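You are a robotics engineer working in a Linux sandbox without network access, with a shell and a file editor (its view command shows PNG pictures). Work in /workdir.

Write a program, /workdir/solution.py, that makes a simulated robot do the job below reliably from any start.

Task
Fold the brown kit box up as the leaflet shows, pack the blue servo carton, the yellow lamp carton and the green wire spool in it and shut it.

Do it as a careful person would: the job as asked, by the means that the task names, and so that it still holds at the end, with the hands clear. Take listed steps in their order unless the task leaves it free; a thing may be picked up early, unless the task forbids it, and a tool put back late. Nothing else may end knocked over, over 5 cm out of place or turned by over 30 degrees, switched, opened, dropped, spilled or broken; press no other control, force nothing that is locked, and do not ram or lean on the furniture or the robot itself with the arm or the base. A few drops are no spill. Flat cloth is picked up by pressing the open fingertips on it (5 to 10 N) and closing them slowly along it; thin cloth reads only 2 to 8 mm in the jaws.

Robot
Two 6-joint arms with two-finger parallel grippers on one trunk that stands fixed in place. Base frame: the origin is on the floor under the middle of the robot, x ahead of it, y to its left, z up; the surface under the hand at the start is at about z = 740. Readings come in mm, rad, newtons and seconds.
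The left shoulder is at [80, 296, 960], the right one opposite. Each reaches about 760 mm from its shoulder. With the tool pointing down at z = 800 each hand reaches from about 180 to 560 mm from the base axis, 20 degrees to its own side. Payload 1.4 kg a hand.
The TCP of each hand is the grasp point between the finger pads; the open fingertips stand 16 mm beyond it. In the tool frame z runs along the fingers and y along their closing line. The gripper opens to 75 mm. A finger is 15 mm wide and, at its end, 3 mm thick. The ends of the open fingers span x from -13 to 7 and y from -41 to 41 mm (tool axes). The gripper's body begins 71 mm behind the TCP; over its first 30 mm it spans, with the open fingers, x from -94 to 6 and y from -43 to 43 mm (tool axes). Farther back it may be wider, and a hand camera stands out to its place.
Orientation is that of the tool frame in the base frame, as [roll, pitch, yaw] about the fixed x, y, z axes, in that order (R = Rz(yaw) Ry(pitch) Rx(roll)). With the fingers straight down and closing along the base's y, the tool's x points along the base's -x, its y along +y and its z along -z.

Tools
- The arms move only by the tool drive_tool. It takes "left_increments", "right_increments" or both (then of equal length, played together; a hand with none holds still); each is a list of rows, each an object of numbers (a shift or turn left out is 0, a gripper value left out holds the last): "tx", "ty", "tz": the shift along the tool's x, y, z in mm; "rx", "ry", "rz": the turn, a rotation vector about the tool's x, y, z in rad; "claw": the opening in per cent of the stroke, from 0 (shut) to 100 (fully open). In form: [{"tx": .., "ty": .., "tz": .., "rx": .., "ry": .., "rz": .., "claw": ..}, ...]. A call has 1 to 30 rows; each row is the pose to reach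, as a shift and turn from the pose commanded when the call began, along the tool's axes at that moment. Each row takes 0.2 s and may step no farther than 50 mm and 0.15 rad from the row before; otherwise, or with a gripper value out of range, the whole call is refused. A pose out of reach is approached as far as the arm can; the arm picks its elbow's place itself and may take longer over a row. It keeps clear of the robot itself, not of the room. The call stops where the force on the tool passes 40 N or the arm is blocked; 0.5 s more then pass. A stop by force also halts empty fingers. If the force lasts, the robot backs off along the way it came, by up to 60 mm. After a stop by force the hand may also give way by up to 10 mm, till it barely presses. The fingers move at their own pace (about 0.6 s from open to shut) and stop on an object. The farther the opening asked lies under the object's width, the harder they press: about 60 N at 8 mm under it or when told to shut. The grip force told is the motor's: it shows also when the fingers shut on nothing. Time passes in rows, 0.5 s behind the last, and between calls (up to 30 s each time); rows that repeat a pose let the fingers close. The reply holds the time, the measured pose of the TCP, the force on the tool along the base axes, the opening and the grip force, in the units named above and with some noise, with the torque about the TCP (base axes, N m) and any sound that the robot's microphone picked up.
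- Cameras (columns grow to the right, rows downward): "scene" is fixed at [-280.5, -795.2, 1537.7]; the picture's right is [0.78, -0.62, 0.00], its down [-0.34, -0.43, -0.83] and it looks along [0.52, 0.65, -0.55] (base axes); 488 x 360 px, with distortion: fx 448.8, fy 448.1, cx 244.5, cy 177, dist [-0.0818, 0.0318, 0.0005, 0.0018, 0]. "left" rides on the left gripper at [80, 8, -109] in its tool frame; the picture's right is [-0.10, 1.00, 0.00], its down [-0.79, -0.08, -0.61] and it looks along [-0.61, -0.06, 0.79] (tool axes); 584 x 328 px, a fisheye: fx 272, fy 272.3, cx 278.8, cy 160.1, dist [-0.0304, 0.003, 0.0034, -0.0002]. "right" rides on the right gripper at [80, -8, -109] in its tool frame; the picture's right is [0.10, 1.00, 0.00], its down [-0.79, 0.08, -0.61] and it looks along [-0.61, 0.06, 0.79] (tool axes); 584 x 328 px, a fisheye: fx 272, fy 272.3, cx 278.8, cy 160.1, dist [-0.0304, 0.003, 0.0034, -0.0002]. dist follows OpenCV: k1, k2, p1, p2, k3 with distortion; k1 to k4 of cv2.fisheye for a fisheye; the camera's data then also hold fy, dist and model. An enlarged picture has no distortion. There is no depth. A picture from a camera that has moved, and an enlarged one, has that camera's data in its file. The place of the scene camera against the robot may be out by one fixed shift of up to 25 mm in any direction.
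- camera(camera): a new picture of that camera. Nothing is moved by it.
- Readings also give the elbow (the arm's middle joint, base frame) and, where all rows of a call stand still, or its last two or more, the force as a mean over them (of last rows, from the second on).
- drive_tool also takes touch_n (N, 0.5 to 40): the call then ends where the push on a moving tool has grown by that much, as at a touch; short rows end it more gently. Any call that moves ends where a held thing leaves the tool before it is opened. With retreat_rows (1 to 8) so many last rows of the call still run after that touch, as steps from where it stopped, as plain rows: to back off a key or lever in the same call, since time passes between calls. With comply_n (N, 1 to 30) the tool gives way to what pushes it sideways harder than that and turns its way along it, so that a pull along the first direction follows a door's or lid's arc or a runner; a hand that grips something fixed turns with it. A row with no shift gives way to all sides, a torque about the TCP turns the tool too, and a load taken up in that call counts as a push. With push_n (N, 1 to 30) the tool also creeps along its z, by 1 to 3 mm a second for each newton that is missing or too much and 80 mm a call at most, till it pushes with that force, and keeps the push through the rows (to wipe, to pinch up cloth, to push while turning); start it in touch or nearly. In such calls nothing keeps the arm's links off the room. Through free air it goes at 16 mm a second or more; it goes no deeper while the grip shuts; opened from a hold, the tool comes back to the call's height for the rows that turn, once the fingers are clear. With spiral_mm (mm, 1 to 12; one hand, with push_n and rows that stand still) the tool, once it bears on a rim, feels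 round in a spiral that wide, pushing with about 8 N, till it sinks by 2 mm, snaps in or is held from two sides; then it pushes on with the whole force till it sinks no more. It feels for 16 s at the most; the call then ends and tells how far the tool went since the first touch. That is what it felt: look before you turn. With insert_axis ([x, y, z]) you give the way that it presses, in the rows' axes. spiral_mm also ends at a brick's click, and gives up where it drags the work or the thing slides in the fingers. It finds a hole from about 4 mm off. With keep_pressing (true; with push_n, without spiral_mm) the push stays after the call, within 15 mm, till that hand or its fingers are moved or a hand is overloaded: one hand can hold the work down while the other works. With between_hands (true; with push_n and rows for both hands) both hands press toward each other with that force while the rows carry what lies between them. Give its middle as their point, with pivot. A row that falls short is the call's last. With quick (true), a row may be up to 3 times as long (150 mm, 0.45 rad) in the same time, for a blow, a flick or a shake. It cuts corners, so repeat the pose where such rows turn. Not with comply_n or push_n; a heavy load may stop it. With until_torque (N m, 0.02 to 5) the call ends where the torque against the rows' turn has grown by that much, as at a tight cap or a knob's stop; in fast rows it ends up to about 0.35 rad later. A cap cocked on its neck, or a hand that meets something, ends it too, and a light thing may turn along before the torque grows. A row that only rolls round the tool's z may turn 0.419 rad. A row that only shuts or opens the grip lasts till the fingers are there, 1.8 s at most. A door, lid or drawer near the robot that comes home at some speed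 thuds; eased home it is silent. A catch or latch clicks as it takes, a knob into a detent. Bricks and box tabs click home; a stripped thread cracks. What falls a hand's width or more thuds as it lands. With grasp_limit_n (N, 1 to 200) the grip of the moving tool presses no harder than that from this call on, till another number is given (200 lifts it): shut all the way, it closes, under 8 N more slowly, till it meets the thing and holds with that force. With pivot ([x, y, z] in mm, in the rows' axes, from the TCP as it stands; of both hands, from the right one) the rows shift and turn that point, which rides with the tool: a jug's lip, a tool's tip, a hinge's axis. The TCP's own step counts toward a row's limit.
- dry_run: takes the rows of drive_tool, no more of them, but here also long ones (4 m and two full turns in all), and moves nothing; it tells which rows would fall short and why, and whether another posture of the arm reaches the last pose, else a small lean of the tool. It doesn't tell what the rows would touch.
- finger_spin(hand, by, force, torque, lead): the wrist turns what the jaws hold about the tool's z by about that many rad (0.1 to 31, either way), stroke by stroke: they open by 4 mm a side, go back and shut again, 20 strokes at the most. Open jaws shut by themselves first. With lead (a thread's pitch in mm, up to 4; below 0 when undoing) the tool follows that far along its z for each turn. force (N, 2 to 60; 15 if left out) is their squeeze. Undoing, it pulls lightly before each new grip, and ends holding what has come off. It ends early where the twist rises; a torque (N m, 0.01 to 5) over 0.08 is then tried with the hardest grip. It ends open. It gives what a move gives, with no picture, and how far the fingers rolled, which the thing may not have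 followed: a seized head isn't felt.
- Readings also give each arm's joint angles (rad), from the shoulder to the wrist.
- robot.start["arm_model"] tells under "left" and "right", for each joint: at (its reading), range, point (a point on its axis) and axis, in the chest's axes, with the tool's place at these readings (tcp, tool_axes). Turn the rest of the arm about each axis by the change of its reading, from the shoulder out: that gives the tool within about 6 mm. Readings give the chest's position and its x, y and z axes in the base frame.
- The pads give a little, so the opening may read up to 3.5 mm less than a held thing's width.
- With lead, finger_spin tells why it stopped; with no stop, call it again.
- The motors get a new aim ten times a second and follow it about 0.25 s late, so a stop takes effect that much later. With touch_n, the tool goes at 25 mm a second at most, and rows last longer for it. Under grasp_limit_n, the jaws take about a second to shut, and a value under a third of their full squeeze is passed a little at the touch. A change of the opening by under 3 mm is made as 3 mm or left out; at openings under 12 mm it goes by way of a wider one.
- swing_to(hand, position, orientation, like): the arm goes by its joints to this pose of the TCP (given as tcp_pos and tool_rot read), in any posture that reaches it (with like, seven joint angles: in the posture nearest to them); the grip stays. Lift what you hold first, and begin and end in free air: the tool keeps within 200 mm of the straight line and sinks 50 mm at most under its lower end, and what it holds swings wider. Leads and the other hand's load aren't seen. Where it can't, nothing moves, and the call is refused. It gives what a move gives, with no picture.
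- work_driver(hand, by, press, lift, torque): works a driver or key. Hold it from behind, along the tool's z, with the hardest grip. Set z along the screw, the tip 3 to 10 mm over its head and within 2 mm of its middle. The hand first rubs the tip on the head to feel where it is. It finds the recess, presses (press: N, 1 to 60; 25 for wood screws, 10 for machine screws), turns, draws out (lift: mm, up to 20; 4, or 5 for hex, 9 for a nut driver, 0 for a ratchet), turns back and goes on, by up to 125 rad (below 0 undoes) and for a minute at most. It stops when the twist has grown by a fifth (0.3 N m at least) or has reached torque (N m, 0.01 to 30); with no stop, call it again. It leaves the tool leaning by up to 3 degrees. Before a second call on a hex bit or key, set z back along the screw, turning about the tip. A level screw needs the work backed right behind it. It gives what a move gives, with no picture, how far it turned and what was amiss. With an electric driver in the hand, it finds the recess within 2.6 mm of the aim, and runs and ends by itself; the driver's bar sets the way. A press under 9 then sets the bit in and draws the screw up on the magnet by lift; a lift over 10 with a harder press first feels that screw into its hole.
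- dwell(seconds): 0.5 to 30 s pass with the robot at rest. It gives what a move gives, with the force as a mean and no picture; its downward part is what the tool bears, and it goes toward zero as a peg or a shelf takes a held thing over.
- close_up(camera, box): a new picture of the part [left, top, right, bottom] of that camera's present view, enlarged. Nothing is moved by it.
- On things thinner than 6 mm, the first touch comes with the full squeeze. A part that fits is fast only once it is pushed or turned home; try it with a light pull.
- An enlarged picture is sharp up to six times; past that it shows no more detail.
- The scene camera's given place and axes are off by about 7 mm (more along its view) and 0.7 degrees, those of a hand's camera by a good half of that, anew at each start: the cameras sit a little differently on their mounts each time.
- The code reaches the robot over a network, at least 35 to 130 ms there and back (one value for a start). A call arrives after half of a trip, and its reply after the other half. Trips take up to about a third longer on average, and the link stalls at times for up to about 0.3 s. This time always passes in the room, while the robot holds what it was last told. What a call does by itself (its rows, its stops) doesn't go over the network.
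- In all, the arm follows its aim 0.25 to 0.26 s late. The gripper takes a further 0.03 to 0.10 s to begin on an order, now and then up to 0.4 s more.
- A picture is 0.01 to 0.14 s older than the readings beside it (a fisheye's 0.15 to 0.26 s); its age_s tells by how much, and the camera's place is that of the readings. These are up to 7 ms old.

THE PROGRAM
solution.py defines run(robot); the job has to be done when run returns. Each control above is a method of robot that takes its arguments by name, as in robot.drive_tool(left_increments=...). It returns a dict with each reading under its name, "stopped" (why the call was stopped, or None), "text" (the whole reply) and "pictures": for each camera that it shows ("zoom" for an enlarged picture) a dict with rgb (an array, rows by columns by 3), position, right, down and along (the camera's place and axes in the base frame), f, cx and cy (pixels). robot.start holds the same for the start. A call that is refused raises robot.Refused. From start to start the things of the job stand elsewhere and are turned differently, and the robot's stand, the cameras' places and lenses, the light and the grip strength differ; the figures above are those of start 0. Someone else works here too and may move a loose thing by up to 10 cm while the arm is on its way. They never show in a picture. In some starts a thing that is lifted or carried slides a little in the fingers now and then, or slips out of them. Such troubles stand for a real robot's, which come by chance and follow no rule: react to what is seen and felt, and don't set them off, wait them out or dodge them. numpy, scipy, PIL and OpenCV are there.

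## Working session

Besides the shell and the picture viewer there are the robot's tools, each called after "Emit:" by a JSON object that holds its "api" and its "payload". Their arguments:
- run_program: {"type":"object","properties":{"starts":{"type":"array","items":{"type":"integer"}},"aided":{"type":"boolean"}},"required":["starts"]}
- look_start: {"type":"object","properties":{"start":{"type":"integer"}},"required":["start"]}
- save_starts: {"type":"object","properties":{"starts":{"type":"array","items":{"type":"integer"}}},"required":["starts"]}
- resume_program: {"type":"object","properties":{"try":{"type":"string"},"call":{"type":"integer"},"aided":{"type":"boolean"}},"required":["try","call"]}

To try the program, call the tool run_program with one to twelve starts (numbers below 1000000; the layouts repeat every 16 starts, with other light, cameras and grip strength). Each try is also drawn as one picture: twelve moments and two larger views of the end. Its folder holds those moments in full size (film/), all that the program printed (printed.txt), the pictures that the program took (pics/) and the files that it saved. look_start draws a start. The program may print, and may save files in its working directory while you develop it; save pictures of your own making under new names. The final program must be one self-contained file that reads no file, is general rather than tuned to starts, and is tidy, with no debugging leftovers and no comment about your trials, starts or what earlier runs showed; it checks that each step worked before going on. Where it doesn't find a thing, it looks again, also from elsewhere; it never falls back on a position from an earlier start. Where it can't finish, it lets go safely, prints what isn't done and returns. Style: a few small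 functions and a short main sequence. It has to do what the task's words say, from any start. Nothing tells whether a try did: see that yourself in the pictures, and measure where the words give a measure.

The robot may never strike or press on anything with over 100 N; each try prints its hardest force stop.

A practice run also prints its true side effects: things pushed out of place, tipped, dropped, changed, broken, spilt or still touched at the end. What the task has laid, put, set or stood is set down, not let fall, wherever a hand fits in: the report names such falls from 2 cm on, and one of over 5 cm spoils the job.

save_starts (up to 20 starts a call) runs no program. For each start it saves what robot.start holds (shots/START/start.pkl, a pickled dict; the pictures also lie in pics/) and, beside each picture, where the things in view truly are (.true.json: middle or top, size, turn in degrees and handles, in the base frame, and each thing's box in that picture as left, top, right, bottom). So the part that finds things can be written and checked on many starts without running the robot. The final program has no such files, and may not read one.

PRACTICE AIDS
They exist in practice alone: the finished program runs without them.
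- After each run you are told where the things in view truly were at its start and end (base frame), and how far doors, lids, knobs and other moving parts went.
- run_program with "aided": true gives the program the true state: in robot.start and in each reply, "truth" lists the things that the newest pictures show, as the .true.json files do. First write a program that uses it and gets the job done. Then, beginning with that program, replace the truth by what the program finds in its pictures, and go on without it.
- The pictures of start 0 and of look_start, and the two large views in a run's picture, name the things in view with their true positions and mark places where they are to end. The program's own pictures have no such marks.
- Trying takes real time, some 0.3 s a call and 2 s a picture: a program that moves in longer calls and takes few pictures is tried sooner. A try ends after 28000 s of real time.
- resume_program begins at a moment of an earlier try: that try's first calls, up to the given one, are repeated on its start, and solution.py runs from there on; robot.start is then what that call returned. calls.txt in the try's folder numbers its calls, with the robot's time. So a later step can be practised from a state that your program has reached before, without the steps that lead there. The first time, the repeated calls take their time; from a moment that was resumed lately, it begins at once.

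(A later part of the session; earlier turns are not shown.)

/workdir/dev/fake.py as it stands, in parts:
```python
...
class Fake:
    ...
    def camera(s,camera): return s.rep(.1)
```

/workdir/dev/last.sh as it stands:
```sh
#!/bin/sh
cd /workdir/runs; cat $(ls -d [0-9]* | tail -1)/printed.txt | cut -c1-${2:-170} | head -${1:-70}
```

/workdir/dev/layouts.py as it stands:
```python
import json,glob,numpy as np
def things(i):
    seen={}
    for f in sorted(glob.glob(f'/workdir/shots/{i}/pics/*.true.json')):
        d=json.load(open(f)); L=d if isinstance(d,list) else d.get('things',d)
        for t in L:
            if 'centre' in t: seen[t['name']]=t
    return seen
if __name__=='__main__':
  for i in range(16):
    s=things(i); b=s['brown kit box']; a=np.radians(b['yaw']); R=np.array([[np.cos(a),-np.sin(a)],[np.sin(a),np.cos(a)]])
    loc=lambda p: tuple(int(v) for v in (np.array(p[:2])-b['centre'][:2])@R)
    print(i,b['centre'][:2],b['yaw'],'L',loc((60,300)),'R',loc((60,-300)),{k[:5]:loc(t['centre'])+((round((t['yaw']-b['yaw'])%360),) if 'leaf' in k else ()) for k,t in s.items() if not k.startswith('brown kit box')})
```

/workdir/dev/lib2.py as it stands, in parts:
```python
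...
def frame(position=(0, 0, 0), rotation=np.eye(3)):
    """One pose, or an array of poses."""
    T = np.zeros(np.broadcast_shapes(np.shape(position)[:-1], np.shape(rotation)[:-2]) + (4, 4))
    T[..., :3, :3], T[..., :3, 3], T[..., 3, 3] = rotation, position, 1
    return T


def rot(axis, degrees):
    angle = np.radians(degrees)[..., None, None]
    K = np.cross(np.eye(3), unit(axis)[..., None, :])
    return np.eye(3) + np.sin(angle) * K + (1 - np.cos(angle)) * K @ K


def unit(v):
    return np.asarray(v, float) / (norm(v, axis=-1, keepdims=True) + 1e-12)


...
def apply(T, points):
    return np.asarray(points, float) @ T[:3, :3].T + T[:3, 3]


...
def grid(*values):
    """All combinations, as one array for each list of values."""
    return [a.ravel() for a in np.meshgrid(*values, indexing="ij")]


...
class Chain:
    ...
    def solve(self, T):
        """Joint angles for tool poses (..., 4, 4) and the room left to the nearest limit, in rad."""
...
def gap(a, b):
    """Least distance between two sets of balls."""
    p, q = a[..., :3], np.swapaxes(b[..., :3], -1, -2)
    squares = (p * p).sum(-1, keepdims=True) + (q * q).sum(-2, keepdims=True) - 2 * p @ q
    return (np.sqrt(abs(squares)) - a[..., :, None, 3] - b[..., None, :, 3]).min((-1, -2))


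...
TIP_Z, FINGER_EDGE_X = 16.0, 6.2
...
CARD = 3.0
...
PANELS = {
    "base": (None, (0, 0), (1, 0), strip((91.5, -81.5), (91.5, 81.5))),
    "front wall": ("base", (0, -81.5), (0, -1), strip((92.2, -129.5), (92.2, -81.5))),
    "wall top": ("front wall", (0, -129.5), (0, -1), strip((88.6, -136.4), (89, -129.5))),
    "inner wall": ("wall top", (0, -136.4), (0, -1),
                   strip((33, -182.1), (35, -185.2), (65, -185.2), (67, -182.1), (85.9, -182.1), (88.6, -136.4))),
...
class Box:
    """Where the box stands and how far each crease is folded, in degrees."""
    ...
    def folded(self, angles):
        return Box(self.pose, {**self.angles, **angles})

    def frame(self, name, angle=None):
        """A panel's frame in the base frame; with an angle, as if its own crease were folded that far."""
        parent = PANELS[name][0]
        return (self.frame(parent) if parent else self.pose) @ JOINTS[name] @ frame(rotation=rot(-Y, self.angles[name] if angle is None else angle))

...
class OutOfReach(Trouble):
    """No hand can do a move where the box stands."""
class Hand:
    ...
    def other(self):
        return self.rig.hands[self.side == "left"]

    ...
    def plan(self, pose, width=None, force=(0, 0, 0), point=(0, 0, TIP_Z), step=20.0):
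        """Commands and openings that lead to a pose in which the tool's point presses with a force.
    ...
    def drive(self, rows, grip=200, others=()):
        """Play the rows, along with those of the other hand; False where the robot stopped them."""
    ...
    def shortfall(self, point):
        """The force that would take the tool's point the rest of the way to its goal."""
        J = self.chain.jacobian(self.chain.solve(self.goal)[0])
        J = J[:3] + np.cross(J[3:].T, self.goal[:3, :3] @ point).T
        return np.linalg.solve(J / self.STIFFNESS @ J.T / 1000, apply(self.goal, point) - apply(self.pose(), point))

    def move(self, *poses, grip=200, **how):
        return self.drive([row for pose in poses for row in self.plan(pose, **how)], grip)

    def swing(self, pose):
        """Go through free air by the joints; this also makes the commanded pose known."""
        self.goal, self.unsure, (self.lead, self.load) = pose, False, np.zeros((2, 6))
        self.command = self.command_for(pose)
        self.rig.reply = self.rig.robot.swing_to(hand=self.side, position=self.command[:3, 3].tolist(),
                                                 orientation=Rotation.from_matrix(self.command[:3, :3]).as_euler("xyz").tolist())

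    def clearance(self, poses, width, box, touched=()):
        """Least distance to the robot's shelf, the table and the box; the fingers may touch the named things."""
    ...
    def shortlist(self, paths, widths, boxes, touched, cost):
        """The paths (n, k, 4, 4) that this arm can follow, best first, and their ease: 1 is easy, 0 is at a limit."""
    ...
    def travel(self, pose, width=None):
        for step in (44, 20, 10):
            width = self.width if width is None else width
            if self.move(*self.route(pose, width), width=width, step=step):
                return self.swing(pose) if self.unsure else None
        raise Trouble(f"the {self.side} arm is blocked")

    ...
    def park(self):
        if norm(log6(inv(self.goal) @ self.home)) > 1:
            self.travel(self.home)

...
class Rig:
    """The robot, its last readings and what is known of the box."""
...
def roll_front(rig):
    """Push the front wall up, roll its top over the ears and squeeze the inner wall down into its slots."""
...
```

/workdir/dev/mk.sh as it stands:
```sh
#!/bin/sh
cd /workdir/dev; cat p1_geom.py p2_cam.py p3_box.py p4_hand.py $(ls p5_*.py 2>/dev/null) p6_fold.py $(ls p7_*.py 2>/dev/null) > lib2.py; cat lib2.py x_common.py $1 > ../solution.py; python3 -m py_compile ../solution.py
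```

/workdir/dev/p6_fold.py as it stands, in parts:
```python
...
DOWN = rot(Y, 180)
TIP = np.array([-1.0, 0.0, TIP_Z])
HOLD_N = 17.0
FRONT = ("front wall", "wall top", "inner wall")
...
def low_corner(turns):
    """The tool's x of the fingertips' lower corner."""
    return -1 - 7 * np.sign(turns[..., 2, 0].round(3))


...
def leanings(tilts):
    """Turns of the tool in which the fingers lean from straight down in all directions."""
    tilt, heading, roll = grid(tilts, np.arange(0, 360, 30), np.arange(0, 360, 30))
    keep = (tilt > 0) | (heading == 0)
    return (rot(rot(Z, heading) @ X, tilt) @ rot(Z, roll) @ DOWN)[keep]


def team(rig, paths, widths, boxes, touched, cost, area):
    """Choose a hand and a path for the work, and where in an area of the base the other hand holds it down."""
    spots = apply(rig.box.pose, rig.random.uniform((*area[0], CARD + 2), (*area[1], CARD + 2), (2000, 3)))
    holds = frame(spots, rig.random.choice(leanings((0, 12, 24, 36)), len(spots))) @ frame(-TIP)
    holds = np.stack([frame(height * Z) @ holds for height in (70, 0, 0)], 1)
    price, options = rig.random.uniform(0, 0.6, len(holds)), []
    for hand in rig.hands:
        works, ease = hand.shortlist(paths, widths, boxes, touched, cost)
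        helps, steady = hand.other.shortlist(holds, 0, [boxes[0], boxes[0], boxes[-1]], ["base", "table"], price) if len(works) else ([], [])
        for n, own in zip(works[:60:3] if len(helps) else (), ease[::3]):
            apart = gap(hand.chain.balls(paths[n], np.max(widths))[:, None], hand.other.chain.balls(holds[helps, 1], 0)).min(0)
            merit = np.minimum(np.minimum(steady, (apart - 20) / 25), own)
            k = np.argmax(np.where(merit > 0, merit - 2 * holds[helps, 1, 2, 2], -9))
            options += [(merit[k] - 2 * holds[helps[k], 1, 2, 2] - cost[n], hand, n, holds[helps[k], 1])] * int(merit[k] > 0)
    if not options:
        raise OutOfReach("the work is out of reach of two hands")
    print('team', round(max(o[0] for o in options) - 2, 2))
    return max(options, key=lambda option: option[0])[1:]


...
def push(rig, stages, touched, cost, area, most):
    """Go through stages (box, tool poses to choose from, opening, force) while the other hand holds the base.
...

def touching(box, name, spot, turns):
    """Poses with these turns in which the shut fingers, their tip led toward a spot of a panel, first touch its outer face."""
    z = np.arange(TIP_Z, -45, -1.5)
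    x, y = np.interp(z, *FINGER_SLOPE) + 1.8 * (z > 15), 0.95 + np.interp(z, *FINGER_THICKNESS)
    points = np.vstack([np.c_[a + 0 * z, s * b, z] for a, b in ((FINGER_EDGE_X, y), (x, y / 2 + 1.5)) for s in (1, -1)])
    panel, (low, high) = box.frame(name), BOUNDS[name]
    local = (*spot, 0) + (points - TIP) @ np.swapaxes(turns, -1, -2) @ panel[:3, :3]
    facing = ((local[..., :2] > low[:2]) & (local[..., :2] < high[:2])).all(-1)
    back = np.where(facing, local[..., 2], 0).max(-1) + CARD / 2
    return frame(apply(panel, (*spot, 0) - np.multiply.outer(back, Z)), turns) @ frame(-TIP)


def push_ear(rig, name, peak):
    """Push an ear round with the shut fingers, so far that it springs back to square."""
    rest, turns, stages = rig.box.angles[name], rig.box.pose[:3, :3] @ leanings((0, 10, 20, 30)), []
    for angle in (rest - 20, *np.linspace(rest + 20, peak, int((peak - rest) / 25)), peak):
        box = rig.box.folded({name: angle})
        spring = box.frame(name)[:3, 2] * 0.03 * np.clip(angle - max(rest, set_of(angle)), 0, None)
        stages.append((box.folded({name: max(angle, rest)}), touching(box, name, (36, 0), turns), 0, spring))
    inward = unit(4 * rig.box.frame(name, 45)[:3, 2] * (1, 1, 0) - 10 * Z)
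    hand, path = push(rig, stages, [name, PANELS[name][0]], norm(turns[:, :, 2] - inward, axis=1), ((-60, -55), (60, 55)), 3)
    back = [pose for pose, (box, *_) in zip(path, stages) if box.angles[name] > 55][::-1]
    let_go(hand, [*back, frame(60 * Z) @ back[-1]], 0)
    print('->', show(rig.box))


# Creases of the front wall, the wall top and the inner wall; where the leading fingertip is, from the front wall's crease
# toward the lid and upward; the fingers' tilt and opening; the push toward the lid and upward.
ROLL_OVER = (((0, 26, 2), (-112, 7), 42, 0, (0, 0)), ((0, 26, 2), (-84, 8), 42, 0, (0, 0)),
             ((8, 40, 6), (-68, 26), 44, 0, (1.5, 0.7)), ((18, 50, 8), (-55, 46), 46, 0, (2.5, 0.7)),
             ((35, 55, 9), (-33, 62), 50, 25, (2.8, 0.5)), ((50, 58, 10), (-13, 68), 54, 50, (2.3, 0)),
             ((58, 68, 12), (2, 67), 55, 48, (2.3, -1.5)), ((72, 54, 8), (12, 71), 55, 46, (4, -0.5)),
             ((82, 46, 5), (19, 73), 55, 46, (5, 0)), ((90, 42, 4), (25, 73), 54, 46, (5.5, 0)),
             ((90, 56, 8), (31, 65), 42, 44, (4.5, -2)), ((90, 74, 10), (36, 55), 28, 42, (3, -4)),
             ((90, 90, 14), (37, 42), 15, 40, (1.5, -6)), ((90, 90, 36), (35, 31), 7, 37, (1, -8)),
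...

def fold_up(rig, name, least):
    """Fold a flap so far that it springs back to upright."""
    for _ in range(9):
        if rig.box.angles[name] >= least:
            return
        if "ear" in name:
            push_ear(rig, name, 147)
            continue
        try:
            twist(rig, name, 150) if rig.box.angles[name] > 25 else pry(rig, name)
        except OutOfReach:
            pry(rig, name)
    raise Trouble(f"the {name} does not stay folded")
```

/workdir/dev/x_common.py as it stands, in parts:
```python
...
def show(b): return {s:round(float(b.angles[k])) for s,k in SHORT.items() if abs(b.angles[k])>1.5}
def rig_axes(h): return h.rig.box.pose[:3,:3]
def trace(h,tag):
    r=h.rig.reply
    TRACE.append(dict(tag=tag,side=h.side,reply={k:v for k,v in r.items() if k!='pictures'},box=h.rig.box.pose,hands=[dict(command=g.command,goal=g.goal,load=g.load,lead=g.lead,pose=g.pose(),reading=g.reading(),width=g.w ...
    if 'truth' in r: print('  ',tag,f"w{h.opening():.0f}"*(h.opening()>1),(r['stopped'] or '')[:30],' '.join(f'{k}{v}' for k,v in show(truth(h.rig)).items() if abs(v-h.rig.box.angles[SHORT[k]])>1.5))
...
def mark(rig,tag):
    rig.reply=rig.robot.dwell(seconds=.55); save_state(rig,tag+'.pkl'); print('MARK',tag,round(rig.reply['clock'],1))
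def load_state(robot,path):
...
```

```bash
cd /workdir/dev
cat > x15.py <<'E'
ROLL_OVER = (((0, 26, 2), (-112, 7), 42, 0, (0, 0)), ((0, 26, 2), (-84, 8), 42, 0, (0, 0)),
             ((8, 40, 6), (-68, 26), 44, 0, (1.5, 0.7)), ((18, 45, 8), (-57, 47), 46, 0, (2, 1)),
             ((35, 47, 8), (-38, 63), 50, 25, (2, 1)), ((52, 48, 8), (-15, 72), 54, 50, (1.6, 0.3)),
             ((64, 52, 9), (3, 72), 55, 48, (1.6, -1.2)), ((75, 48, 8), (12, 73), 55, 47, (1.8, -1.2)),
             ((83, 44, 7), (20, 74), 54, 47, (1.8, -1)), ((83, 52, 10), (30, 68), 40, 48, (0, -5)),
             ((88, 52, 25), (38, 61), 28, 47, (-3, -12)), *[((90, 55, 40), (43, 51), 15, 47, (-4, -22))]*10)
def main(robot):
    global let_go
    rig=load_state(robot,'034_start2/pried.pkl')
    def let_go(hand,*a): mark(rig,'pressed')
    roll_front(rig)
E
./mk.sh x15.py
```

```text
(no output)
```

Emit:
{"api": "resume_program", "payload": {"try": "034_start2", "call": 262, "aided": true}}

```text
start 2: the program ran to its end; ended at 514 s after 34 calls; force stops 0; side effects: kit box is still touched; kit box inner is still touched; picture: runs/039_start2/film.png
truly, at the start (base frame, mm): brown kit box middle [414.0, -106.0, 741.0], turned -162.0 degrees; blue servo carton middle [397.0, 198.0, 751.0], turned -97.0 degrees; brown kit box inside top [414.0, -108.0, 743.0], turned -162.0 degrees; yellow lamp carton middle [583.0, 174.0, 750.0], turned 151.0 degrees; green wire spool middle [484.0, 276.0, 751.0], turned 77.0 degrees; brown kit box right front ear middle [271.0, -38.0, 741.0], turned to -0.0 degrees (shut 90.0, open 0.0); brown kit box right side middle [303.0, -141.0, 741.0], turned to 0.0 degrees (shut 90.0, open 0.0); brown kit box front wall middle [382.0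, -5.0, 741.0], turned to -0.0 degrees (shut 90.0, open 0.0); brown kit box wall top middle [374.0, 21.0, 741.0], turned to -0.0 degrees (shut 90.0, open 0.0); brown kit box inner wall middle [366.0, 47.0, 741.0], turned to 0.0 degrees (shut 90.0, open 0.0); brown kit box right back ear middle [335.0, -241.0, 741.0], turned to 0.0 degrees (shut 90.0, open 0.0); brown kit box back wall middle [446.0, -207.0, 741.0], turned to -0.0 degrees (shut 90.0, open 0.0); brown kit box left front ear middle [492.0, 31.0, 741.0], turned to -0.0 degrees (shut 90.0, open 0.0); brown kit box left side middle [524.0, -71.0, 741.0], turned to 0.0 degrees (shut 90.0, open 0.0); brown kit box right lid wing middle [376.0, -338.0, 741.0], turned to 0.0 degrees (shut 90.0, open 0.0); brown kit box left back ear middle [556.0, -172.0, 741.0], turned to 0.0 degrees (shut 90.0, open 0.0)
truly, at the end (base frame, mm): brown kit box middle [402.0, -156.0, 741.0], turned -153.0 degrees; blue servo carton middle [397.0, 198.0, 751.0], turned -97.0 degrees; brown kit box inside top [403.0, -157.0, 743.0], turned -153.0 degrees; yellow lamp carton middle [583.0, 174.0, 750.0], turned 151.0 degrees; green wire spool middle [484.0, 276.0, 751.0], turned 77.0 degrees; brown kit box wall top middle [368.0, -87.0, 790.0], turned to 80.8 degrees (shut 90.0, open 0.0); brown kit box inner wall middle [379.0, -111.0, 787.0], turned to 15.2 degrees (shut 90.0, open 0.0); brown kit box front wall middle [366.0, -83.0, 766.0], turned to 91.6 degrees (shut 90.0, open 0.0); brown kit box back wall middle [449.0, -250.0, 741.0], turned to 0.1 degrees (shut 90.0, open 0.0); brown kit box right back ear middle [382.0, -259.0, 765.0], turned to 78.4 degrees (shut 90.0, open 0.0); brown kit box right front ear middle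 [315.0, -130.0, 765.0], turned to 123.5 degrees (shut 90.0, open 0.0); brown kit box left back ear middle [497.0, -202.0, 765.0], turned to 78.2 degrees (shut 90.0, open 0.0); brown kit box left front ear middle [431.0, -69.0, 765.0], turned to 117.6 degrees (shut 90.0, open 0.0); brown kit box right side middle [321.0, -197.0, 766.0], turned to 91.7 degrees (shut 90.0, open 0.0); brown kit box left side middle [483.0, -115.0, 766.0], turned to 91.0 degrees (shut 90.0, open 0.0); brown kit box lid middle [494.0, -340.0, 742.0], turned to -0.1 degrees (shut 90.0, open 0.0)
truly, parts that move: brown kit box right front ear turns from 90 (shut) to 0 (open) degrees: -0 at the start, -0 to 124.5 on the way, 123.5 at the end; brown kit box right side turns from 90 (shut) to 0 (open) degrees: 0 at the start, 0 to 91.7 on the way, 91.7 at the end; brown kit box front wall turns from 90 (shut) to 0 (open) degrees: -0 at the start, -0.1 to 91.9 on the way, 91.6 at the end; brown kit box wall top turns from 90 (shut) to 0 (open) degrees: -0 at the start, -0 to 80.8 on the way, 80.8 at the end; brown kit box inner wall turns from 90 (shut) to 0 (open) degrees: 0 at the start, 0 to 15.4 on the way, 15.2 at the end; brown kit box right back ear turns from 90 (shut) to 0 (open) degrees: 0 at the start, 0 to 78.5 on the way, 78.4 at the end; brown kit box back wall turns from 90 (shut) to 0 (open) degrees: -0 at the start, -0 to 0.1 on the way, 0.1 at the end; brown kit box left front ear turns from 90 (shut) to 0 (open) degrees: -0 at the start, -0 to 117.7 on the way, 117.6 at the end
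-0.1  0.2] lag[ 2.4 -4.3 -7.2] [-0.6 -1.   0.2] w50  fw53 wt50 iw9 ls73 lfe75
   [-0.   1.6  0.3] [-0.1 -0.  -0.5] lag[ 1.5 -2.5 -3.8] [-0.6 -1.1  0.3] w50  fw53 wt50 iw9 ls73 lfe75
   [-0.   1.6 -1.2] [-0.  -0.1 -0.8] lag[-1.  -1.8 -2. ] [-0.3 -1.1  0.1] w47  fw67 wt52 iw9 rfe80 ls73 lfe81
   [-0.   1.8 -1.2] [-0.2 -0.4 -0.8] lag[-0.6 -0.9 -0.2] [-0.3 -1.2 -0. ] w47  fw73 wt52 iw9 rfe84 ls73 lfe84
   [-0.   1.8 -1. ] [-0.4 -0.8 -0.6] lag[-0.8  1.1  0.5] [-0.3 -1.   0.2] w47  fw79 wt49 iw9 rfe91 ls73 lfe89
   [ 0.  0. -5.] [-0.4 -0.5 -0.7] lag[ 0.2  0.5 -0.8] [-0.2  0.2  0.2] w47  fw86 wt53 iw10 rs71 rfe104 ls74 lfe101
   [  0.  -3. -12.] [-0.3 -0.3 -0.9] lag[1.4 1.8 4.3] [ 0.2  0.7 -0.1] w48  fw91 wt70 iw13 rs82 rfe119 ls83 lfe113
   [  0.  -4. -22.] [-0.2 -0.4 -0.4] lag[-1.1  8.7 -3.2] [ 0.4  1.  -0.1] w47  fw92 wt71 iw15 rs85 rfe122 ls85 lfe116
   [  0.  -4. -22.] [-0.   0.7 -1.4] lag[-1.2  8.6 -2.6] [ 0.2  0.8 -0.1] w47  fw92 wt72 iw15 rs86 rfe122 ls86 lfe116
   [  0.  -4. -22.] [ 0.2  1.8 -2.3] lag[-1.2  8.4 -2.5] [ 0.3  0.8 -0.2] w47  fw92 wt74 iw15 rs86 rfe122 ls86 lfe116
   [  0.  -4. -22.] [ 0.3  2.9 -3.2] lag[-1.   8.  -2.1] [ 0.1  0.9 -0.1] w47  fw92 wt74 iw15 rs87 rfe122 ls87 lfe116
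   [  0.  -4. -22.] [ 0.5  3.8 -4. ] lag[-1.2  7.8 -1.4] [ 0.1  0.3 -0.1] w47  fw92 wt76 iw15 rs88 rfe123 ls88 lfe116
   [  0.  -4. -22.] [ 0.6  4.8 -4.7] lag[-1.   7.  -0.8] [-0.5 -0.6 -0.1] w47  fw92 wt77 iw15 rs89 rfe123 ls88 lfe117
   [  0.  -4. -22.] [ 0.7  5.6 -5.3] lag[-1.5  5.6 -0.1] [-0.5 -1.3 -0.2] w47  fw92 wt78 iw15 rs90 rfe124 ls89 lfe117
   [  0.  -4. -22.] [ 0.7  5.9 -5.4] lag[-1.3  4.9  0.1] [-0.4 -1.2 -0.2] w47  fw92 wt78 iw15 rs90 rfe124 ls90 lfe117
   [  0.  -4. -22.] [ 0.7  6.  -5.3] lag[-1.4  5.3  0.2] [-0.4 -1.3 -0.2] w47  fw92 wt79 iw15 rs91 rfe124 ls90 lfe118
   [  0.  -4. -22.] [ 0.6  6.1 -5.2] lag[-1.3  5.1  0.6] [-0.4 -1.3 -0.3] w47  fw92 wt80 iw15 rs91 rfe124 ls90 lfe118
   [  0.  -4. -22.] [ 0.6  6.2 -5.1] lag[-1.7  5.4  1.8] [-0.6 -1.3 -0.2] w47  fw92 wt80 iw15 rs92 rfe124 ls91 lfe118
   [  0.  -4. -22.] [ 0.5  6.3 -4.9] lag[-1.8  5.6  2.2] [-0.3 -1.4 -0.2] w47  fw92 wt81 iw15 rs92 rfe124 ls91 lfe118
   [  0.  -4. -22.] [ 0.4  6.5 -4.7] lag[-1.6  5.3  2. ] [-0.9 -1.2 -0. ] w47  fw92 wt81 iw15 rs92 rfe124 ls91 lfe118
inner wall left [[0.96, -0.18, 0.2], [0.28, 0.64, -0.71], [3.28, -207.5, 18.06]] hold [-0.2 52.9  5. ]
MARK pressed 512.6
-> {'wt': 26, 'iw': 2, 'rs': 69, 'rfe': 77, 'rbe': 78, 'ls': 78, 'lfe': 66, 'lbe': 78}
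MARK end 513.8
```

```bash
cd /workdir; dev/last.sh 60 170 | head -14
```

```text
team 0.4
   [0. 0. 0.] [0. 0. 0.] lag[-2.2 -0.3  0.6] [0. 0. 0.]   
   [0. 0. 0.] [-0.4 -0.6  0.5] lag[ 0.7 -0.6  0.2] [-0.2  0.2  0.1]   
   [-0.   1.5  0.7] [-0.4 -0.7  0.6] lag[-0.4  0.  -3.3] [-0.1 -0.6 -0.1]   fw4 wt42 iw6
   [-0.  2.  1.] [-0.2 -0.  -0.2] lag[-0.7  1.5  3.2] [-0.5 -1.3  0.2]   fw15 wt43 iw7
   [-0.  2.  1.] [-0.3 -0.3  0.3] lag[-0.4  1.   0.5] [-0.4 -0.9  0.2] w25  fw34 wt48 iw8
   [-0.   1.6  0.3] [-0.3 -0.1  0.2] lag[ 2.4 -4.3 -7.2] [-0.6 -1.   0.2] w50  fw53 wt50 iw9 ls73 lfe75
   [-0.   1.6  0.3] [-0.1 -0.  -0.5] lag[ 1.5 -2.5 -3.8] [-0.6 -1.1  0.3] w50  fw53 wt50 iw9 ls73 lfe75
   [-0.   1.6 -1.2] [-0.  -0.1 -0.8] lag[-1.  -1.8 -2. ] [-0.3 -1.1  0.1] w47  fw67 wt52 iw9 rfe80 ls73 lfe81
   [-0.   1.8 -1.2] [-0.2 -0.4 -0.8] lag[-0.6 -0.9 -0.2] [-0.3 -1.2 -0. ] w47  fw73 wt52 iw9 rfe84 ls73 lfe84
   [-0.   1.8 -1. ] [-0.4 -0.8 -0.6] lag[-0.8  1.1  0.5] [-0.3 -1.   0.2] w47  fw79 wt49 iw9 rfe91 ls73 lfe89
   [ 0.  0. -5.] [-0.4 -0.5 -0.7] lag[ 0.2  0.5 -0.8] [-0.2  0.2  0.2] w47  fw86 wt53 iw10 rs71 rfe104 ls74 lfe101
   [  0.  -3. -12.] [-0.3 -0.3 -0.9] lag[1.4 1.8 4.3] [ 0.2  0.7 -0.1] w48  fw91 wt70 iw13 rs82 rfe119 ls83 lfe113
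   [  0.  -4. -22.] [-0.2 -0.4 -0.4] lag[-1.1  8.7 -3.2] [ 0.4  1.  -0.1] w47  fw92 wt71 iw15 rs85 rfe122 ls85 lfe116
```

```bash
cd /workdir/dev
python3 - <<'E'
s=open('p6_fold.py').read()
old=s[s.index('def team('):s.index('def touching(')]
new='''def team(rig, stages, touched, cost, holds, span, shared):
    """Choose a hand and a path through the stages, and a pose in which the other hand holds the base for the first of them."""
    boxes, poses, widths, _ = zip(stages[0], *stages)
    paths = np.stack([frame(55 * Z) @ poses[0], *poses[1:]], 1)
    holds = np.stack([frame(height * Z) @ holds for height in (70, 0)], 1)
    price, options = 2 + 2 * holds[:, 1, 2, 2], []
    for hand in rig.hands:
        works, ease = hand.shortlist(paths, widths, boxes, touched, cost)
        helps, steady = hand.other.shortlist(holds, span, boxes[:2], ["base", "table", *touched[1:] * bool(span)], rig.random.uniform(0, 0.6, len(holds)))
        for n, own in list(zip(works, ease))[:60:1 + len(works) // 30] if len(helps) else ():
            balls = np.array([hand.chain.balls(*step) for step in zip(paths[n, :shared + 1], widths)])
            merit = np.minimum(np.minimum(steady, own), (gap(balls[:, None], hand.other.chain.balls(holds[helps, 1], span)).min(0) - 20) / 25)
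            k = np.argmax(np.where(merit > 0, merit - price[helps], -9))
            options += [(merit[k] - price[helps[k]] - cost[n], hand, paths[n], holds[helps[k], 1])] * int(merit[k] > 0)
    if not options:
        raise OutOfReach("the work is out of reach of two hands")
    print('team', round(max(o[0] for o in options), 2))
    return max(options, key=lambda option: option[0])[1:]


def take_places(hand, path, hold, span):
    """The other hand holds the base down and this one goes to its start; gives the rest of the path as the box now stands."""
    helper, rig = hand.other, hand.rig
    path, hold = inv(rig.box.pose) @ path, inv(rig.box.pose) @ hold
    if gap(hand.chain.balls(hand.goal, hand.width), helper.chain.balls(frame(np.outer((0, 70), Z)) @ rig.box.pose @ hold, span)).min() < 40:
        hand.park()
    helper.travel(frame(70 * Z) @ rig.box.pose @ hold, span)
    if span:
        observe(helper)
    helper.move(frame(12 * Z) @ rig.box.pose @ hold)
    hold = frame(apply(helper.goal, TIP) - apply(helper.pose(), TIP)) @ rig.box.pose @ hold
    helper.drive(helper.plan(frame(-2 * Z) @ hold, step=8) + helper.plan(helper.goal, force=-HOLD_N * Z, point=TIP))
    print('hold', helper.side, apply(inv(rig.box.pose) @ helper.pose(), (6, 0, TIP_Z)), (inv(rig.box.pose) @ helper.pose())[:3, 2].round(2).tolist())
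    hand.travel(rig.box.pose @ path[0], 0)
    observe(hand)
    path = rig.box.pose @ path
    hand.move(path[0], frame(10 * Z) @ path[1])
    print('work', hand.side, (inv(rig.box.pose) @ path[1])[:3, [0, 2, 3]].T.round(2).tolist())
    return path[1:]


def bend(hand, poses, stages, most, held=True):
    """Follow the poses against the card's spring, adding force up to the most where the hand falls short.

    Where the other hand holds the base, it holds against the push."""
    helper, extra = hand.other, np.zeros(3)
    anchor = apply(helper.pose(), TIP)
    for pose, (_, _, width, force) in zip(poses, stages):
        for _ in range(2):
            rows = hand.plan(frame((apply(helper.pose(), TIP) - anchor) * (1, 1, 0)) @ pose, width, force + extra, TIP, step=15)
            holding = helper.plan(helper.goal, force=-(force + extra) * (0.7, 0.7, 0) - HOLD_N * Z, point=TIP) if held else ()
            if not hand.drive(rows, 40, holding):
                return
            lag = apply(hand.goal, TIP) - apply(hand.pose(), TIP)
            trace(hand, f'{force @ rig_axes(hand)} {extra @ rig_axes(hand)} lag{lag @ rig_axes(hand)} {(apply(helper.pose(), TIP) - anchor) @ rig_axes(hand)}')
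            extra = extra + 0.5 * hand.shortfall(TIP)
            extra *= min(1, most / (norm(extra) + 1e-9))
            if norm(lag) < 6 or norm(extra) > 0.99 * most:
                break


'''
s=s.replace(old,new)
old=s[s.index('    inward = unit(4'):s.index('# Creases of the front wall')]
new='''    inward = unit(4 * rig.box.frame(name, 45)[:3, 2] * (1, 1, 0) - 10 * Z)
    spots = apply(rig.box.pose, rig.random.uniform((-60, -55, CARD + 2), (60, 55, CARD + 2), (2000, 3)))
    holds = frame(spots, rig.random.choice(leanings((0, 12, 24, 36)), len(spots))) @ frame(-TIP)
    hand, path, hold = team(rig, stages, [name, PANELS[name][0]], norm(turns[:, :, 2] - inward, axis=1), holds, 0, len(stages))
    path, helper = take_places(hand, path, hold, 0), hand.other
    bend(hand, path, stages, 3)
    back = [pose for pose, (box, *_) in zip(path, stages) if box.angles[name] > 55][::-1]
    hand.drive([row for pose in (*back, frame(60 * Z) @ back[-1]) for row in hand.plan(pose)],
               others=helper.plan(helper.goal, force=-HOLD_N * Z, point=TIP))
    helper.move(helper.goal, frame(70 * Z) @ helper.goal)
    observe(hand)
    print('->', show(rig.box))


'''
s=s.replace(old,new)
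old=s[s.index('ROLL_OVER = '):s.index('def fold_up')]
new='''RAISE = (((0, 26, 2), (-112, 7), 42, 0, (0, 0)), ((0, 26, 2), (-84, 8), 42, 0, (0, 0)),
         ((8, 40, 6), (-68, 26), 44, 0, (1.5, 0.7)), ((18, 45, 8), (-57, 47), 46, 0, (2, 1)),
         ((35, 47, 8), (-38, 63), 50, 25, (2, 1)), ((52, 48, 8), (-15, 70), 54, 50, (1.5, 0)),
         ((66, 52, 9), (3, 70), 55, 46, (1.5, -1.8)), ((75, 54, 9), (12, 70), 54, 44, (2, -2.5)),
         ((83, 54, 9), (19, 69), 52, 42, (3.5, -3)), ((90, 54, 9), (25, 67), 50, 41, (5, -4)), ((90, 54, 9), (26, 65), 48, 40, (4, -6)))
WRAP = (((90, 60, 10), (28, 62), 42, 40, (0, -6)), ((90, 74, 12), (35, 54), 28, 42, (-1, -8)),
        ((90, 86, 20), (38, 42), 15, 41, (-1, -9)), ((90, 90, 36), (35, 31), 7, 37, (-1, -9)),
        ((90, 90, 50), (31, 24), 3, 32, (0, -9)), ((90, 90, 64), (24, 18), 0, 25, (0, -9)),
        ((90, 90, 78), (16, 14), 0, 17, (0, -6)), ((90, 90, 90), (3, 12), 0, 0, (0, -3)))


def roll_front(rig):
    """Push the front wall up, roll its top over the ears and squeeze the inner wall down into its slots.

    Till the top bears on the ears, the other hand's open fingers stand behind them."""
    along, lean, side = grid((-15, 0, 15), np.arange(-32, 33, 4), (1, -1))
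    stages = []
    for angles, (y, z), tilt, width, force in RAISE + WRAP:
        turns = rot(X, tilt) @ rot(Y, lean) @ rot(Z, 90 + 90 * side) @ DOWN
        tips = np.c_[low_corner(turns), -side * (width / 2 + 3 * (sum(angles) < 170)), 0 * side + TIP_Z]
        poses = rig.box.pose @ frame((0, y - 81.5, z) + np.multiply.outer(along, X), turns) @ frame(-tips)
        stages.append((rig.box.folded(dict(zip(FRONT, angles))), poses, width, rig.box.pose[:3, :3] @ (0, *force)))
    tilt = np.arange(28, 39, 2)
    holds = rig.box.pose @ frame(np.c_[0 * tilt, 0 * tilt - 76, CARD + 14 * np.sin(np.radians(tilt))], rot(X, -tilt) @ rot(Z, 90) @ DOWN) @ frame((-6, 0, -TIP_Z))
    hand, path, hold = team(rig, stages, ["table", *FRONT, "right front ear", "left front ear"], abs(lean) / 80 + abs(along) / 100, holds, 75, len(RAISE))
    path, helper = take_places(hand, path, hold, 75), hand.other
    bend(hand, path, stages[:len(RAISE)], 4)
    for c in ('left', 'right'): rig.robot.camera(camera=c)
    hand.move(hand.goal, force=-6 * Z, point=TIP)
    helper.move(helper.goal, helper.goal @ frame(-100 * Z), frame(80 * rig.box.pose[:3, 1]) @ helper.goal @ frame(-100 * Z))
    trace(hand, 'left')
    bend(hand, path[len(RAISE):], stages[len(RAISE):], 8, False)
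    hand.move(path[-1], path[-1], frame(90 * Z) @ path[-1], width=40)
    observe(hand)
    print('->', show(rig.box))


'''
s=s.replace(old,new)
open('p6_fold.py','w').write(s)
E
cat > x15.py <<'E'
def main(robot):
    rig=load_state(robot,'034_start2/pried.pkl')
    roll_front(rig)
E
./mk.sh x15.py; cat fake.py t5.py
```

```text
"""kinematic stand-in for the robot: catches coding errors, refusals and reach problems"""
import sys,pickle,importlib.util,numpy as np
from scipy.spatial.transform import Rotation
spec=importlib.util.spec_from_file_location('sol','/workdir/solution.py'); S=importlib.util.module_from_spec(spec); spec.loader.exec_module(S)
class Fake:
    class Refused(Exception): pass
    def __init__(s,i=2):
        s.start=pickle.load(open(f'/workdir/shots/{i}/start.pkl','rb')); s.r=dict(s.start); s.r['stopped']=None; s.r.pop('truth',None); s.t=0; s.calls=0
        s.T={h:S.frame(s.r[h+'_tcp_pos'],Rotation.from_euler('xyz',s.r[h+'_tool_rot']).as_matrix()) for h in('left','right')}
    def rep(s,dt):
        s.t+=dt; s.calls+=1; s.r=dict(s.r,clock=s.t)
        for h,T in s.T.items(): s.r[h+'_tcp_pos']=T[:3,3].tolist(); s.r[h+'_tool_rot']=Rotation.from_matrix(T[:3,:3]).as_euler('xyz').tolist()
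        return s.r
    def drive_tool(s,**k):
        for h in s.T:
            rows=k.get(h+'_increments')
            if rows:
                assert 1<=len(rows)<=30; last=np.eye(4); n=len(rows)
                for r in rows:
                    D=S.exp6(np.array([r[a] for a in('tx','ty','tz','rx','ry','rz')])); d=S.log6(np.linalg.inv(last)@D); last=D
                    assert np.linalg.norm(d[:3])<=50 and np.linalg.norm(d[3:])<=.15,d
                s.T[h]=s.T[h]@D; s.r[h+'_gripper_width']=r['claw']*.75
        return s.rep(.6+.2*n)
    def swing_to(s,hand,position,orientation): s.T[hand]=S.frame(position,Rotation.from_euler('xyz',orientation).as_matrix()); return s.rep(1.5)
    def dwell(s,seconds): return s.rep(seconds+.6)
    def camera(s,camera): return s.rep(.1)
from fake import *
from layouts import things
globals().update({k:v for k,v in vars(S).items() if not k.startswith('__')})
rb=Fake(2); rig=S.Rig(rb)
def twist_paths(box,name,peak):
    along,lean,side,d=grid(np.arange(-50,51,25)*(0.5 if 'wing' in name else 1),np.arange(-48,49,6),(1,-1),(12,20,28))
    out=[]
    for a in (90,115,peak):
        local=frame(np.c_[d,along,0*d],rot(Z,lean)@rot(Y,-90)@rot(Z,90-90*side)@rot(Z,90))@frame(-TIP)
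        out.append(box.frame(name,a)@local)
    return np.stack([frame(60*Z)@out[0],*out],1),(along,lean,side,d)
def best(box,name,peak):
    P,par=twist_paths(box,name,peak); r=[]
    for h in rig.hands:
        f,e=h.shortlist(P,3,[box.folded({name:a}) for a in (90,90,115,peak)],[name,PANELS[name][0],'table'],np.zeros(len(P)))
        if len(f): r.append((round(float(e[0]),2),h.side[0],[int(p[f[0]]) for p in par[1:]]))
    return max(r) if r else None
print((twist_paths(Box(np.eye(4)),'right side',145)[0][len(grid(range(5),range(17),range(2),range(3))[0])//2,1]).round(2))
for i in range(16):
    b=things(i)['brown kit box']; box=Box(frame([*b['centre'][:2],740],rot(Z,b['yaw'])))
    print(i,'near',best(box,'right side',143),best(box,'right side',130),'far',best(box.folded({'right side':85}),'left side',143))
```

```bash
cd /workdir/dev; sed -i 's/span, boxes\[:2\], \["base"/span, (boxes[0], boxes[shared]), ["base"/' p6_fold.py; ./mk.sh x15.py; cat > t6.py <<'E'
from fake import *
import time
globals().update({k:v for k,v in vars(S).items() if not k.startswith('__')})
S.observe=lambda h:None; S.trace=lambda *a:None
rb=Fake(2); rig=S.Rig(rb)
A={'right side':78,'left side':78,'wall top':26,'inner wall':2,**{f'{a} {b} ear':78 for a in('left','right') for b in('front','back')}}
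for x,y,yaw in [(402,-156,207),(402,-100,190),(400,-60,180),(400,0,180),(450,-50,180),(350,-50,180),(400,-50,160),(400,-50,140),(400,-120,160),(450,50,160)]:
    rig.box=Box(frame((x,y,740),rot(Z,yaw)),A); t=time.time(); print((x,y,yaw))
    try:
        for h in rig.hands: h.swing(h.home)
        S.roll_front(rig)
    except Trouble as e: print(e)
    print(round(time.time()-t,1))
E
OMP_NUM_THREADS=1 python3 t6.py | grep -v '^->'
```

```text
(402, -156, 207)
the work is out of reach of two hands
0.3
(402, -100, 190)
the work is out of reach of two hands
0.2
(400, -60, 180)
the work is out of reach of two hands
0.2
(400, 0, 180)
the work is out of reach of two hands
0.1
(450, -50, 180)
the work is out of reach of two hands
0.1
(350, -50, 180)
the work is out of reach of two hands
0.1
(400, -50, 160)
the work is out of reach of two hands
0.1
(400, -50, 140)
the work is out of reach of two hands
0.1
(400, -120, 160)
the work is out of reach of two hands
0.1
(450, 50, 160)
the work is out of reach of two hands
0.1
```

```bash
cd /workdir/dev; cat > t7.py <<'E'
from fake import *
globals().update({k:v for k,v in vars(S).items() if not k.startswith('__')})
np.set_printoptions(precision=2,suppress=True,linewidth=200)
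rb=Fake(2); rig=S.Rig(rb)
A={'right side':78,'left side':78,'wall top':26,'inner wall':2,**{f'{a} {b} ear':78 for a in('left','right') for b in('front','back')}}
for x,y,yaw in [(402,-156,207),(402,-100,190),(400,-60,180),(400,0,180),(450,-50,180),(350,-50,180),(400,-50,160),(400,-50,140),(400,-120,160),(450,50,160)]:
    rig.box=Box(frame((x,y,740),rot(Z,yaw)),A)
    tilt = np.arange(28, 39, 2)
    for r in (90,-90):
      local=frame(np.c_[0 * tilt, 0 * tilt - 76, CARD + 14 * np.sin(np.radians(tilt))], rot(X, -tilt) @ rot(Z, r) @ DOWN) @ frame((-6, 0, -TIP_Z))
      holds = rig.box.pose @ local
      if x==402 and yaw==207: print(local[3])
      for h in rig.hands[1:]:
        q,room=h.chain.solve(holds); print((x,y,yaw),r,h.side,room,q[3],h.clearance(holds,75,rig.box,['base','table',*FRONT,'right front ear','left front ear']))
print(h.chain.low,h.chain.high)
E
OMP_NUM_THREADS=1 python3 t7.py
```

```text
[[ -0.    -1.     0.     0.  ]
 [ -0.83   0.    -0.56 -62.08]
 [  0.56  -0.    -0.83  20.74]
 [  0.     0.     0.     1.  ]]
(402, -156, 207) 90 right [0.65 0.65 0.64 0.63 0.63 0.62] [0.22 0.87 1.76 0.68 1.   1.27] [13.65 10.22  6.75  3.26 -0.26 -3.8 ]
[[ -0.     1.     0.     0.  ]
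 [  0.83   0.    -0.56 -72.03]
 [ -0.56  -0.    -0.83  27.45]
 [  0.     0.     0.     1.  ]]
(402, -156, 207) -90 right [0.51 0.49 0.47 0.45 0.43 0.41] [ 0.44  0.66  1.87  0.64  0.98 -1.61] [19.72 18.27 14.83 11.74  9.08  6.95]
(402, -100, 190) 90 right [0.24 0.25 0.26 0.26 0.27 0.28] [0.36 0.8  1.9  0.32 0.99 1.79] [13.65 10.22  6.75  3.26 -0.26 -3.8 ]
(402, -100, 190) -90 right [0.63 0.64 0.65 0.66 0.67 0.68] [ 0.57  0.7   1.81  0.39  1.03 -1.11] [19.72 18.27 14.83 11.74  9.08  6.95]
(400, -60, 180) 90 right [-0.07 -0.06 -0.06 -0.06 -0.06 -0.06] [0.47 0.79 1.94 0.11 1.05 2.12] [13.65 10.22  6.75  3.26 -0.26 -3.8 ]
(400, -60, 180) -90 right [0.57 0.59 0.6  0.62 0.64 0.65] [ 0.64  0.74  1.73  0.28  1.11 -0.83] [19.72 18.27 14.83 11.74  9.08  6.95]
(400, 0, 180) 90 right [-0.2  -0.2  -0.2  -0.2  -0.2  -0.21] [0.6  0.86 1.81 0.12 1.09 2.26] [13.65 10.22  6.75  3.26 -0.26 -3.8 ]
(400, 0, 180) -90 right [0.45 0.47 0.49 0.51 0.53 0.55] [ 0.75  0.86  1.52  0.33  1.15 -0.73] [19.72 18.27 14.83 11.74  9.08  6.95]
(450, -50, 180) 90 right [-0.03 -0.03 -0.03 -0.03 -0.03 -0.03] [0.44 0.92 1.67 0.28 1.04 2.08] [13.65 10.22  6.75  3.26 -0.26 -3.8 ]
(450, -50, 180) -90 right [0.41 0.43 0.45 0.47 0.49 0.5 ] [ 0.6   0.9   1.43  0.45  1.09 -0.88] [19.72 18.27 14.83 11.74  9.08  6.95]
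(350, -50, 180) 90 right [-0.17 -0.16 -0.16 -0.16 -0.16 -0.16] [ 0.56  0.7   2.15 -0.06  1.08  2.22] [13.65 10.22  6.75  3.26 -0.26 -3.8 ]
(350, -50, 180) -90 right [0.67 0.68 0.7  0.72 0.73 0.75] [ 0.74  0.65  1.92  0.15  1.15 -0.74] [19.72 18.27 14.83 11.74  9.08  6.95]
(400, -50, 160) 90 right [-0.47 -0.48 -0.48 -0.48 -0.49 -0.49] [ 0.53  0.75  2.07 -0.16  1.21  2.54] [13.65 10.22  6.75  3.26 -0.26 -3.8 ]
(400, -50, 160) -90 right [0.55 0.57 0.6  0.62 0.64 0.66] [ 0.65  0.76  1.73  0.14  1.27 -0.49] [19.72 18.27 14.83 11.74  9.08  6.95]
(400, -50, 140) 90 right [-0.84 -0.84 -0.84 -0.85 -0.85 -0.85] [ 0.59  0.73  2.15 -0.31  1.41  2.9 ] [13.65 10.22  6.75  3.26 -0.26 -3.8 ]
(400, -50, 140) -90 right [0.55 0.58 0.6  0.62 0.65 0.67] [ 0.64  0.76  1.74  0.06  1.44 -0.19] [19.72 18.27 14.83 11.74  9.08  6.95]
(400, -120, 160) 90 right [-0.31 -0.3  -0.3  -0.31 -0.31 -0.31] [ 0.35  0.69  2.19 -0.15  1.13  2.37] [13.65 10.22  6.75  3.26 -0.26 -3.8 ]
(400, -120, 160) -90 right [0.66 0.68 0.7  0.72 0.73 0.75] [ 0.51  0.65  1.92  0.1   1.2  -0.62] [19.72 18.27 14.83 11.74  9.08  6.95]
(450, 50, 160) 90 right [-0.59 -0.6  -0.6  -0.6  -0.61 -0.62] [0.66 0.99 1.55 0.09 1.27 2.66] [13.65 10.22  6.75  3.26 -0.26 -3.8 ]
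(450, 50, 160) -90 right [0.09 0.15 0.2  0.25 0.29 0.32] [ 0.74  1.14  0.99  0.48  1.31 -0.4 ] [19.72 18.27 14.83 11.74  9.08  6.95]
[-2.58 -1.54  0.03 -1.54  0.03 -2.06] [3.02 2.06 3.05 1.54 3.11 2.06]
```

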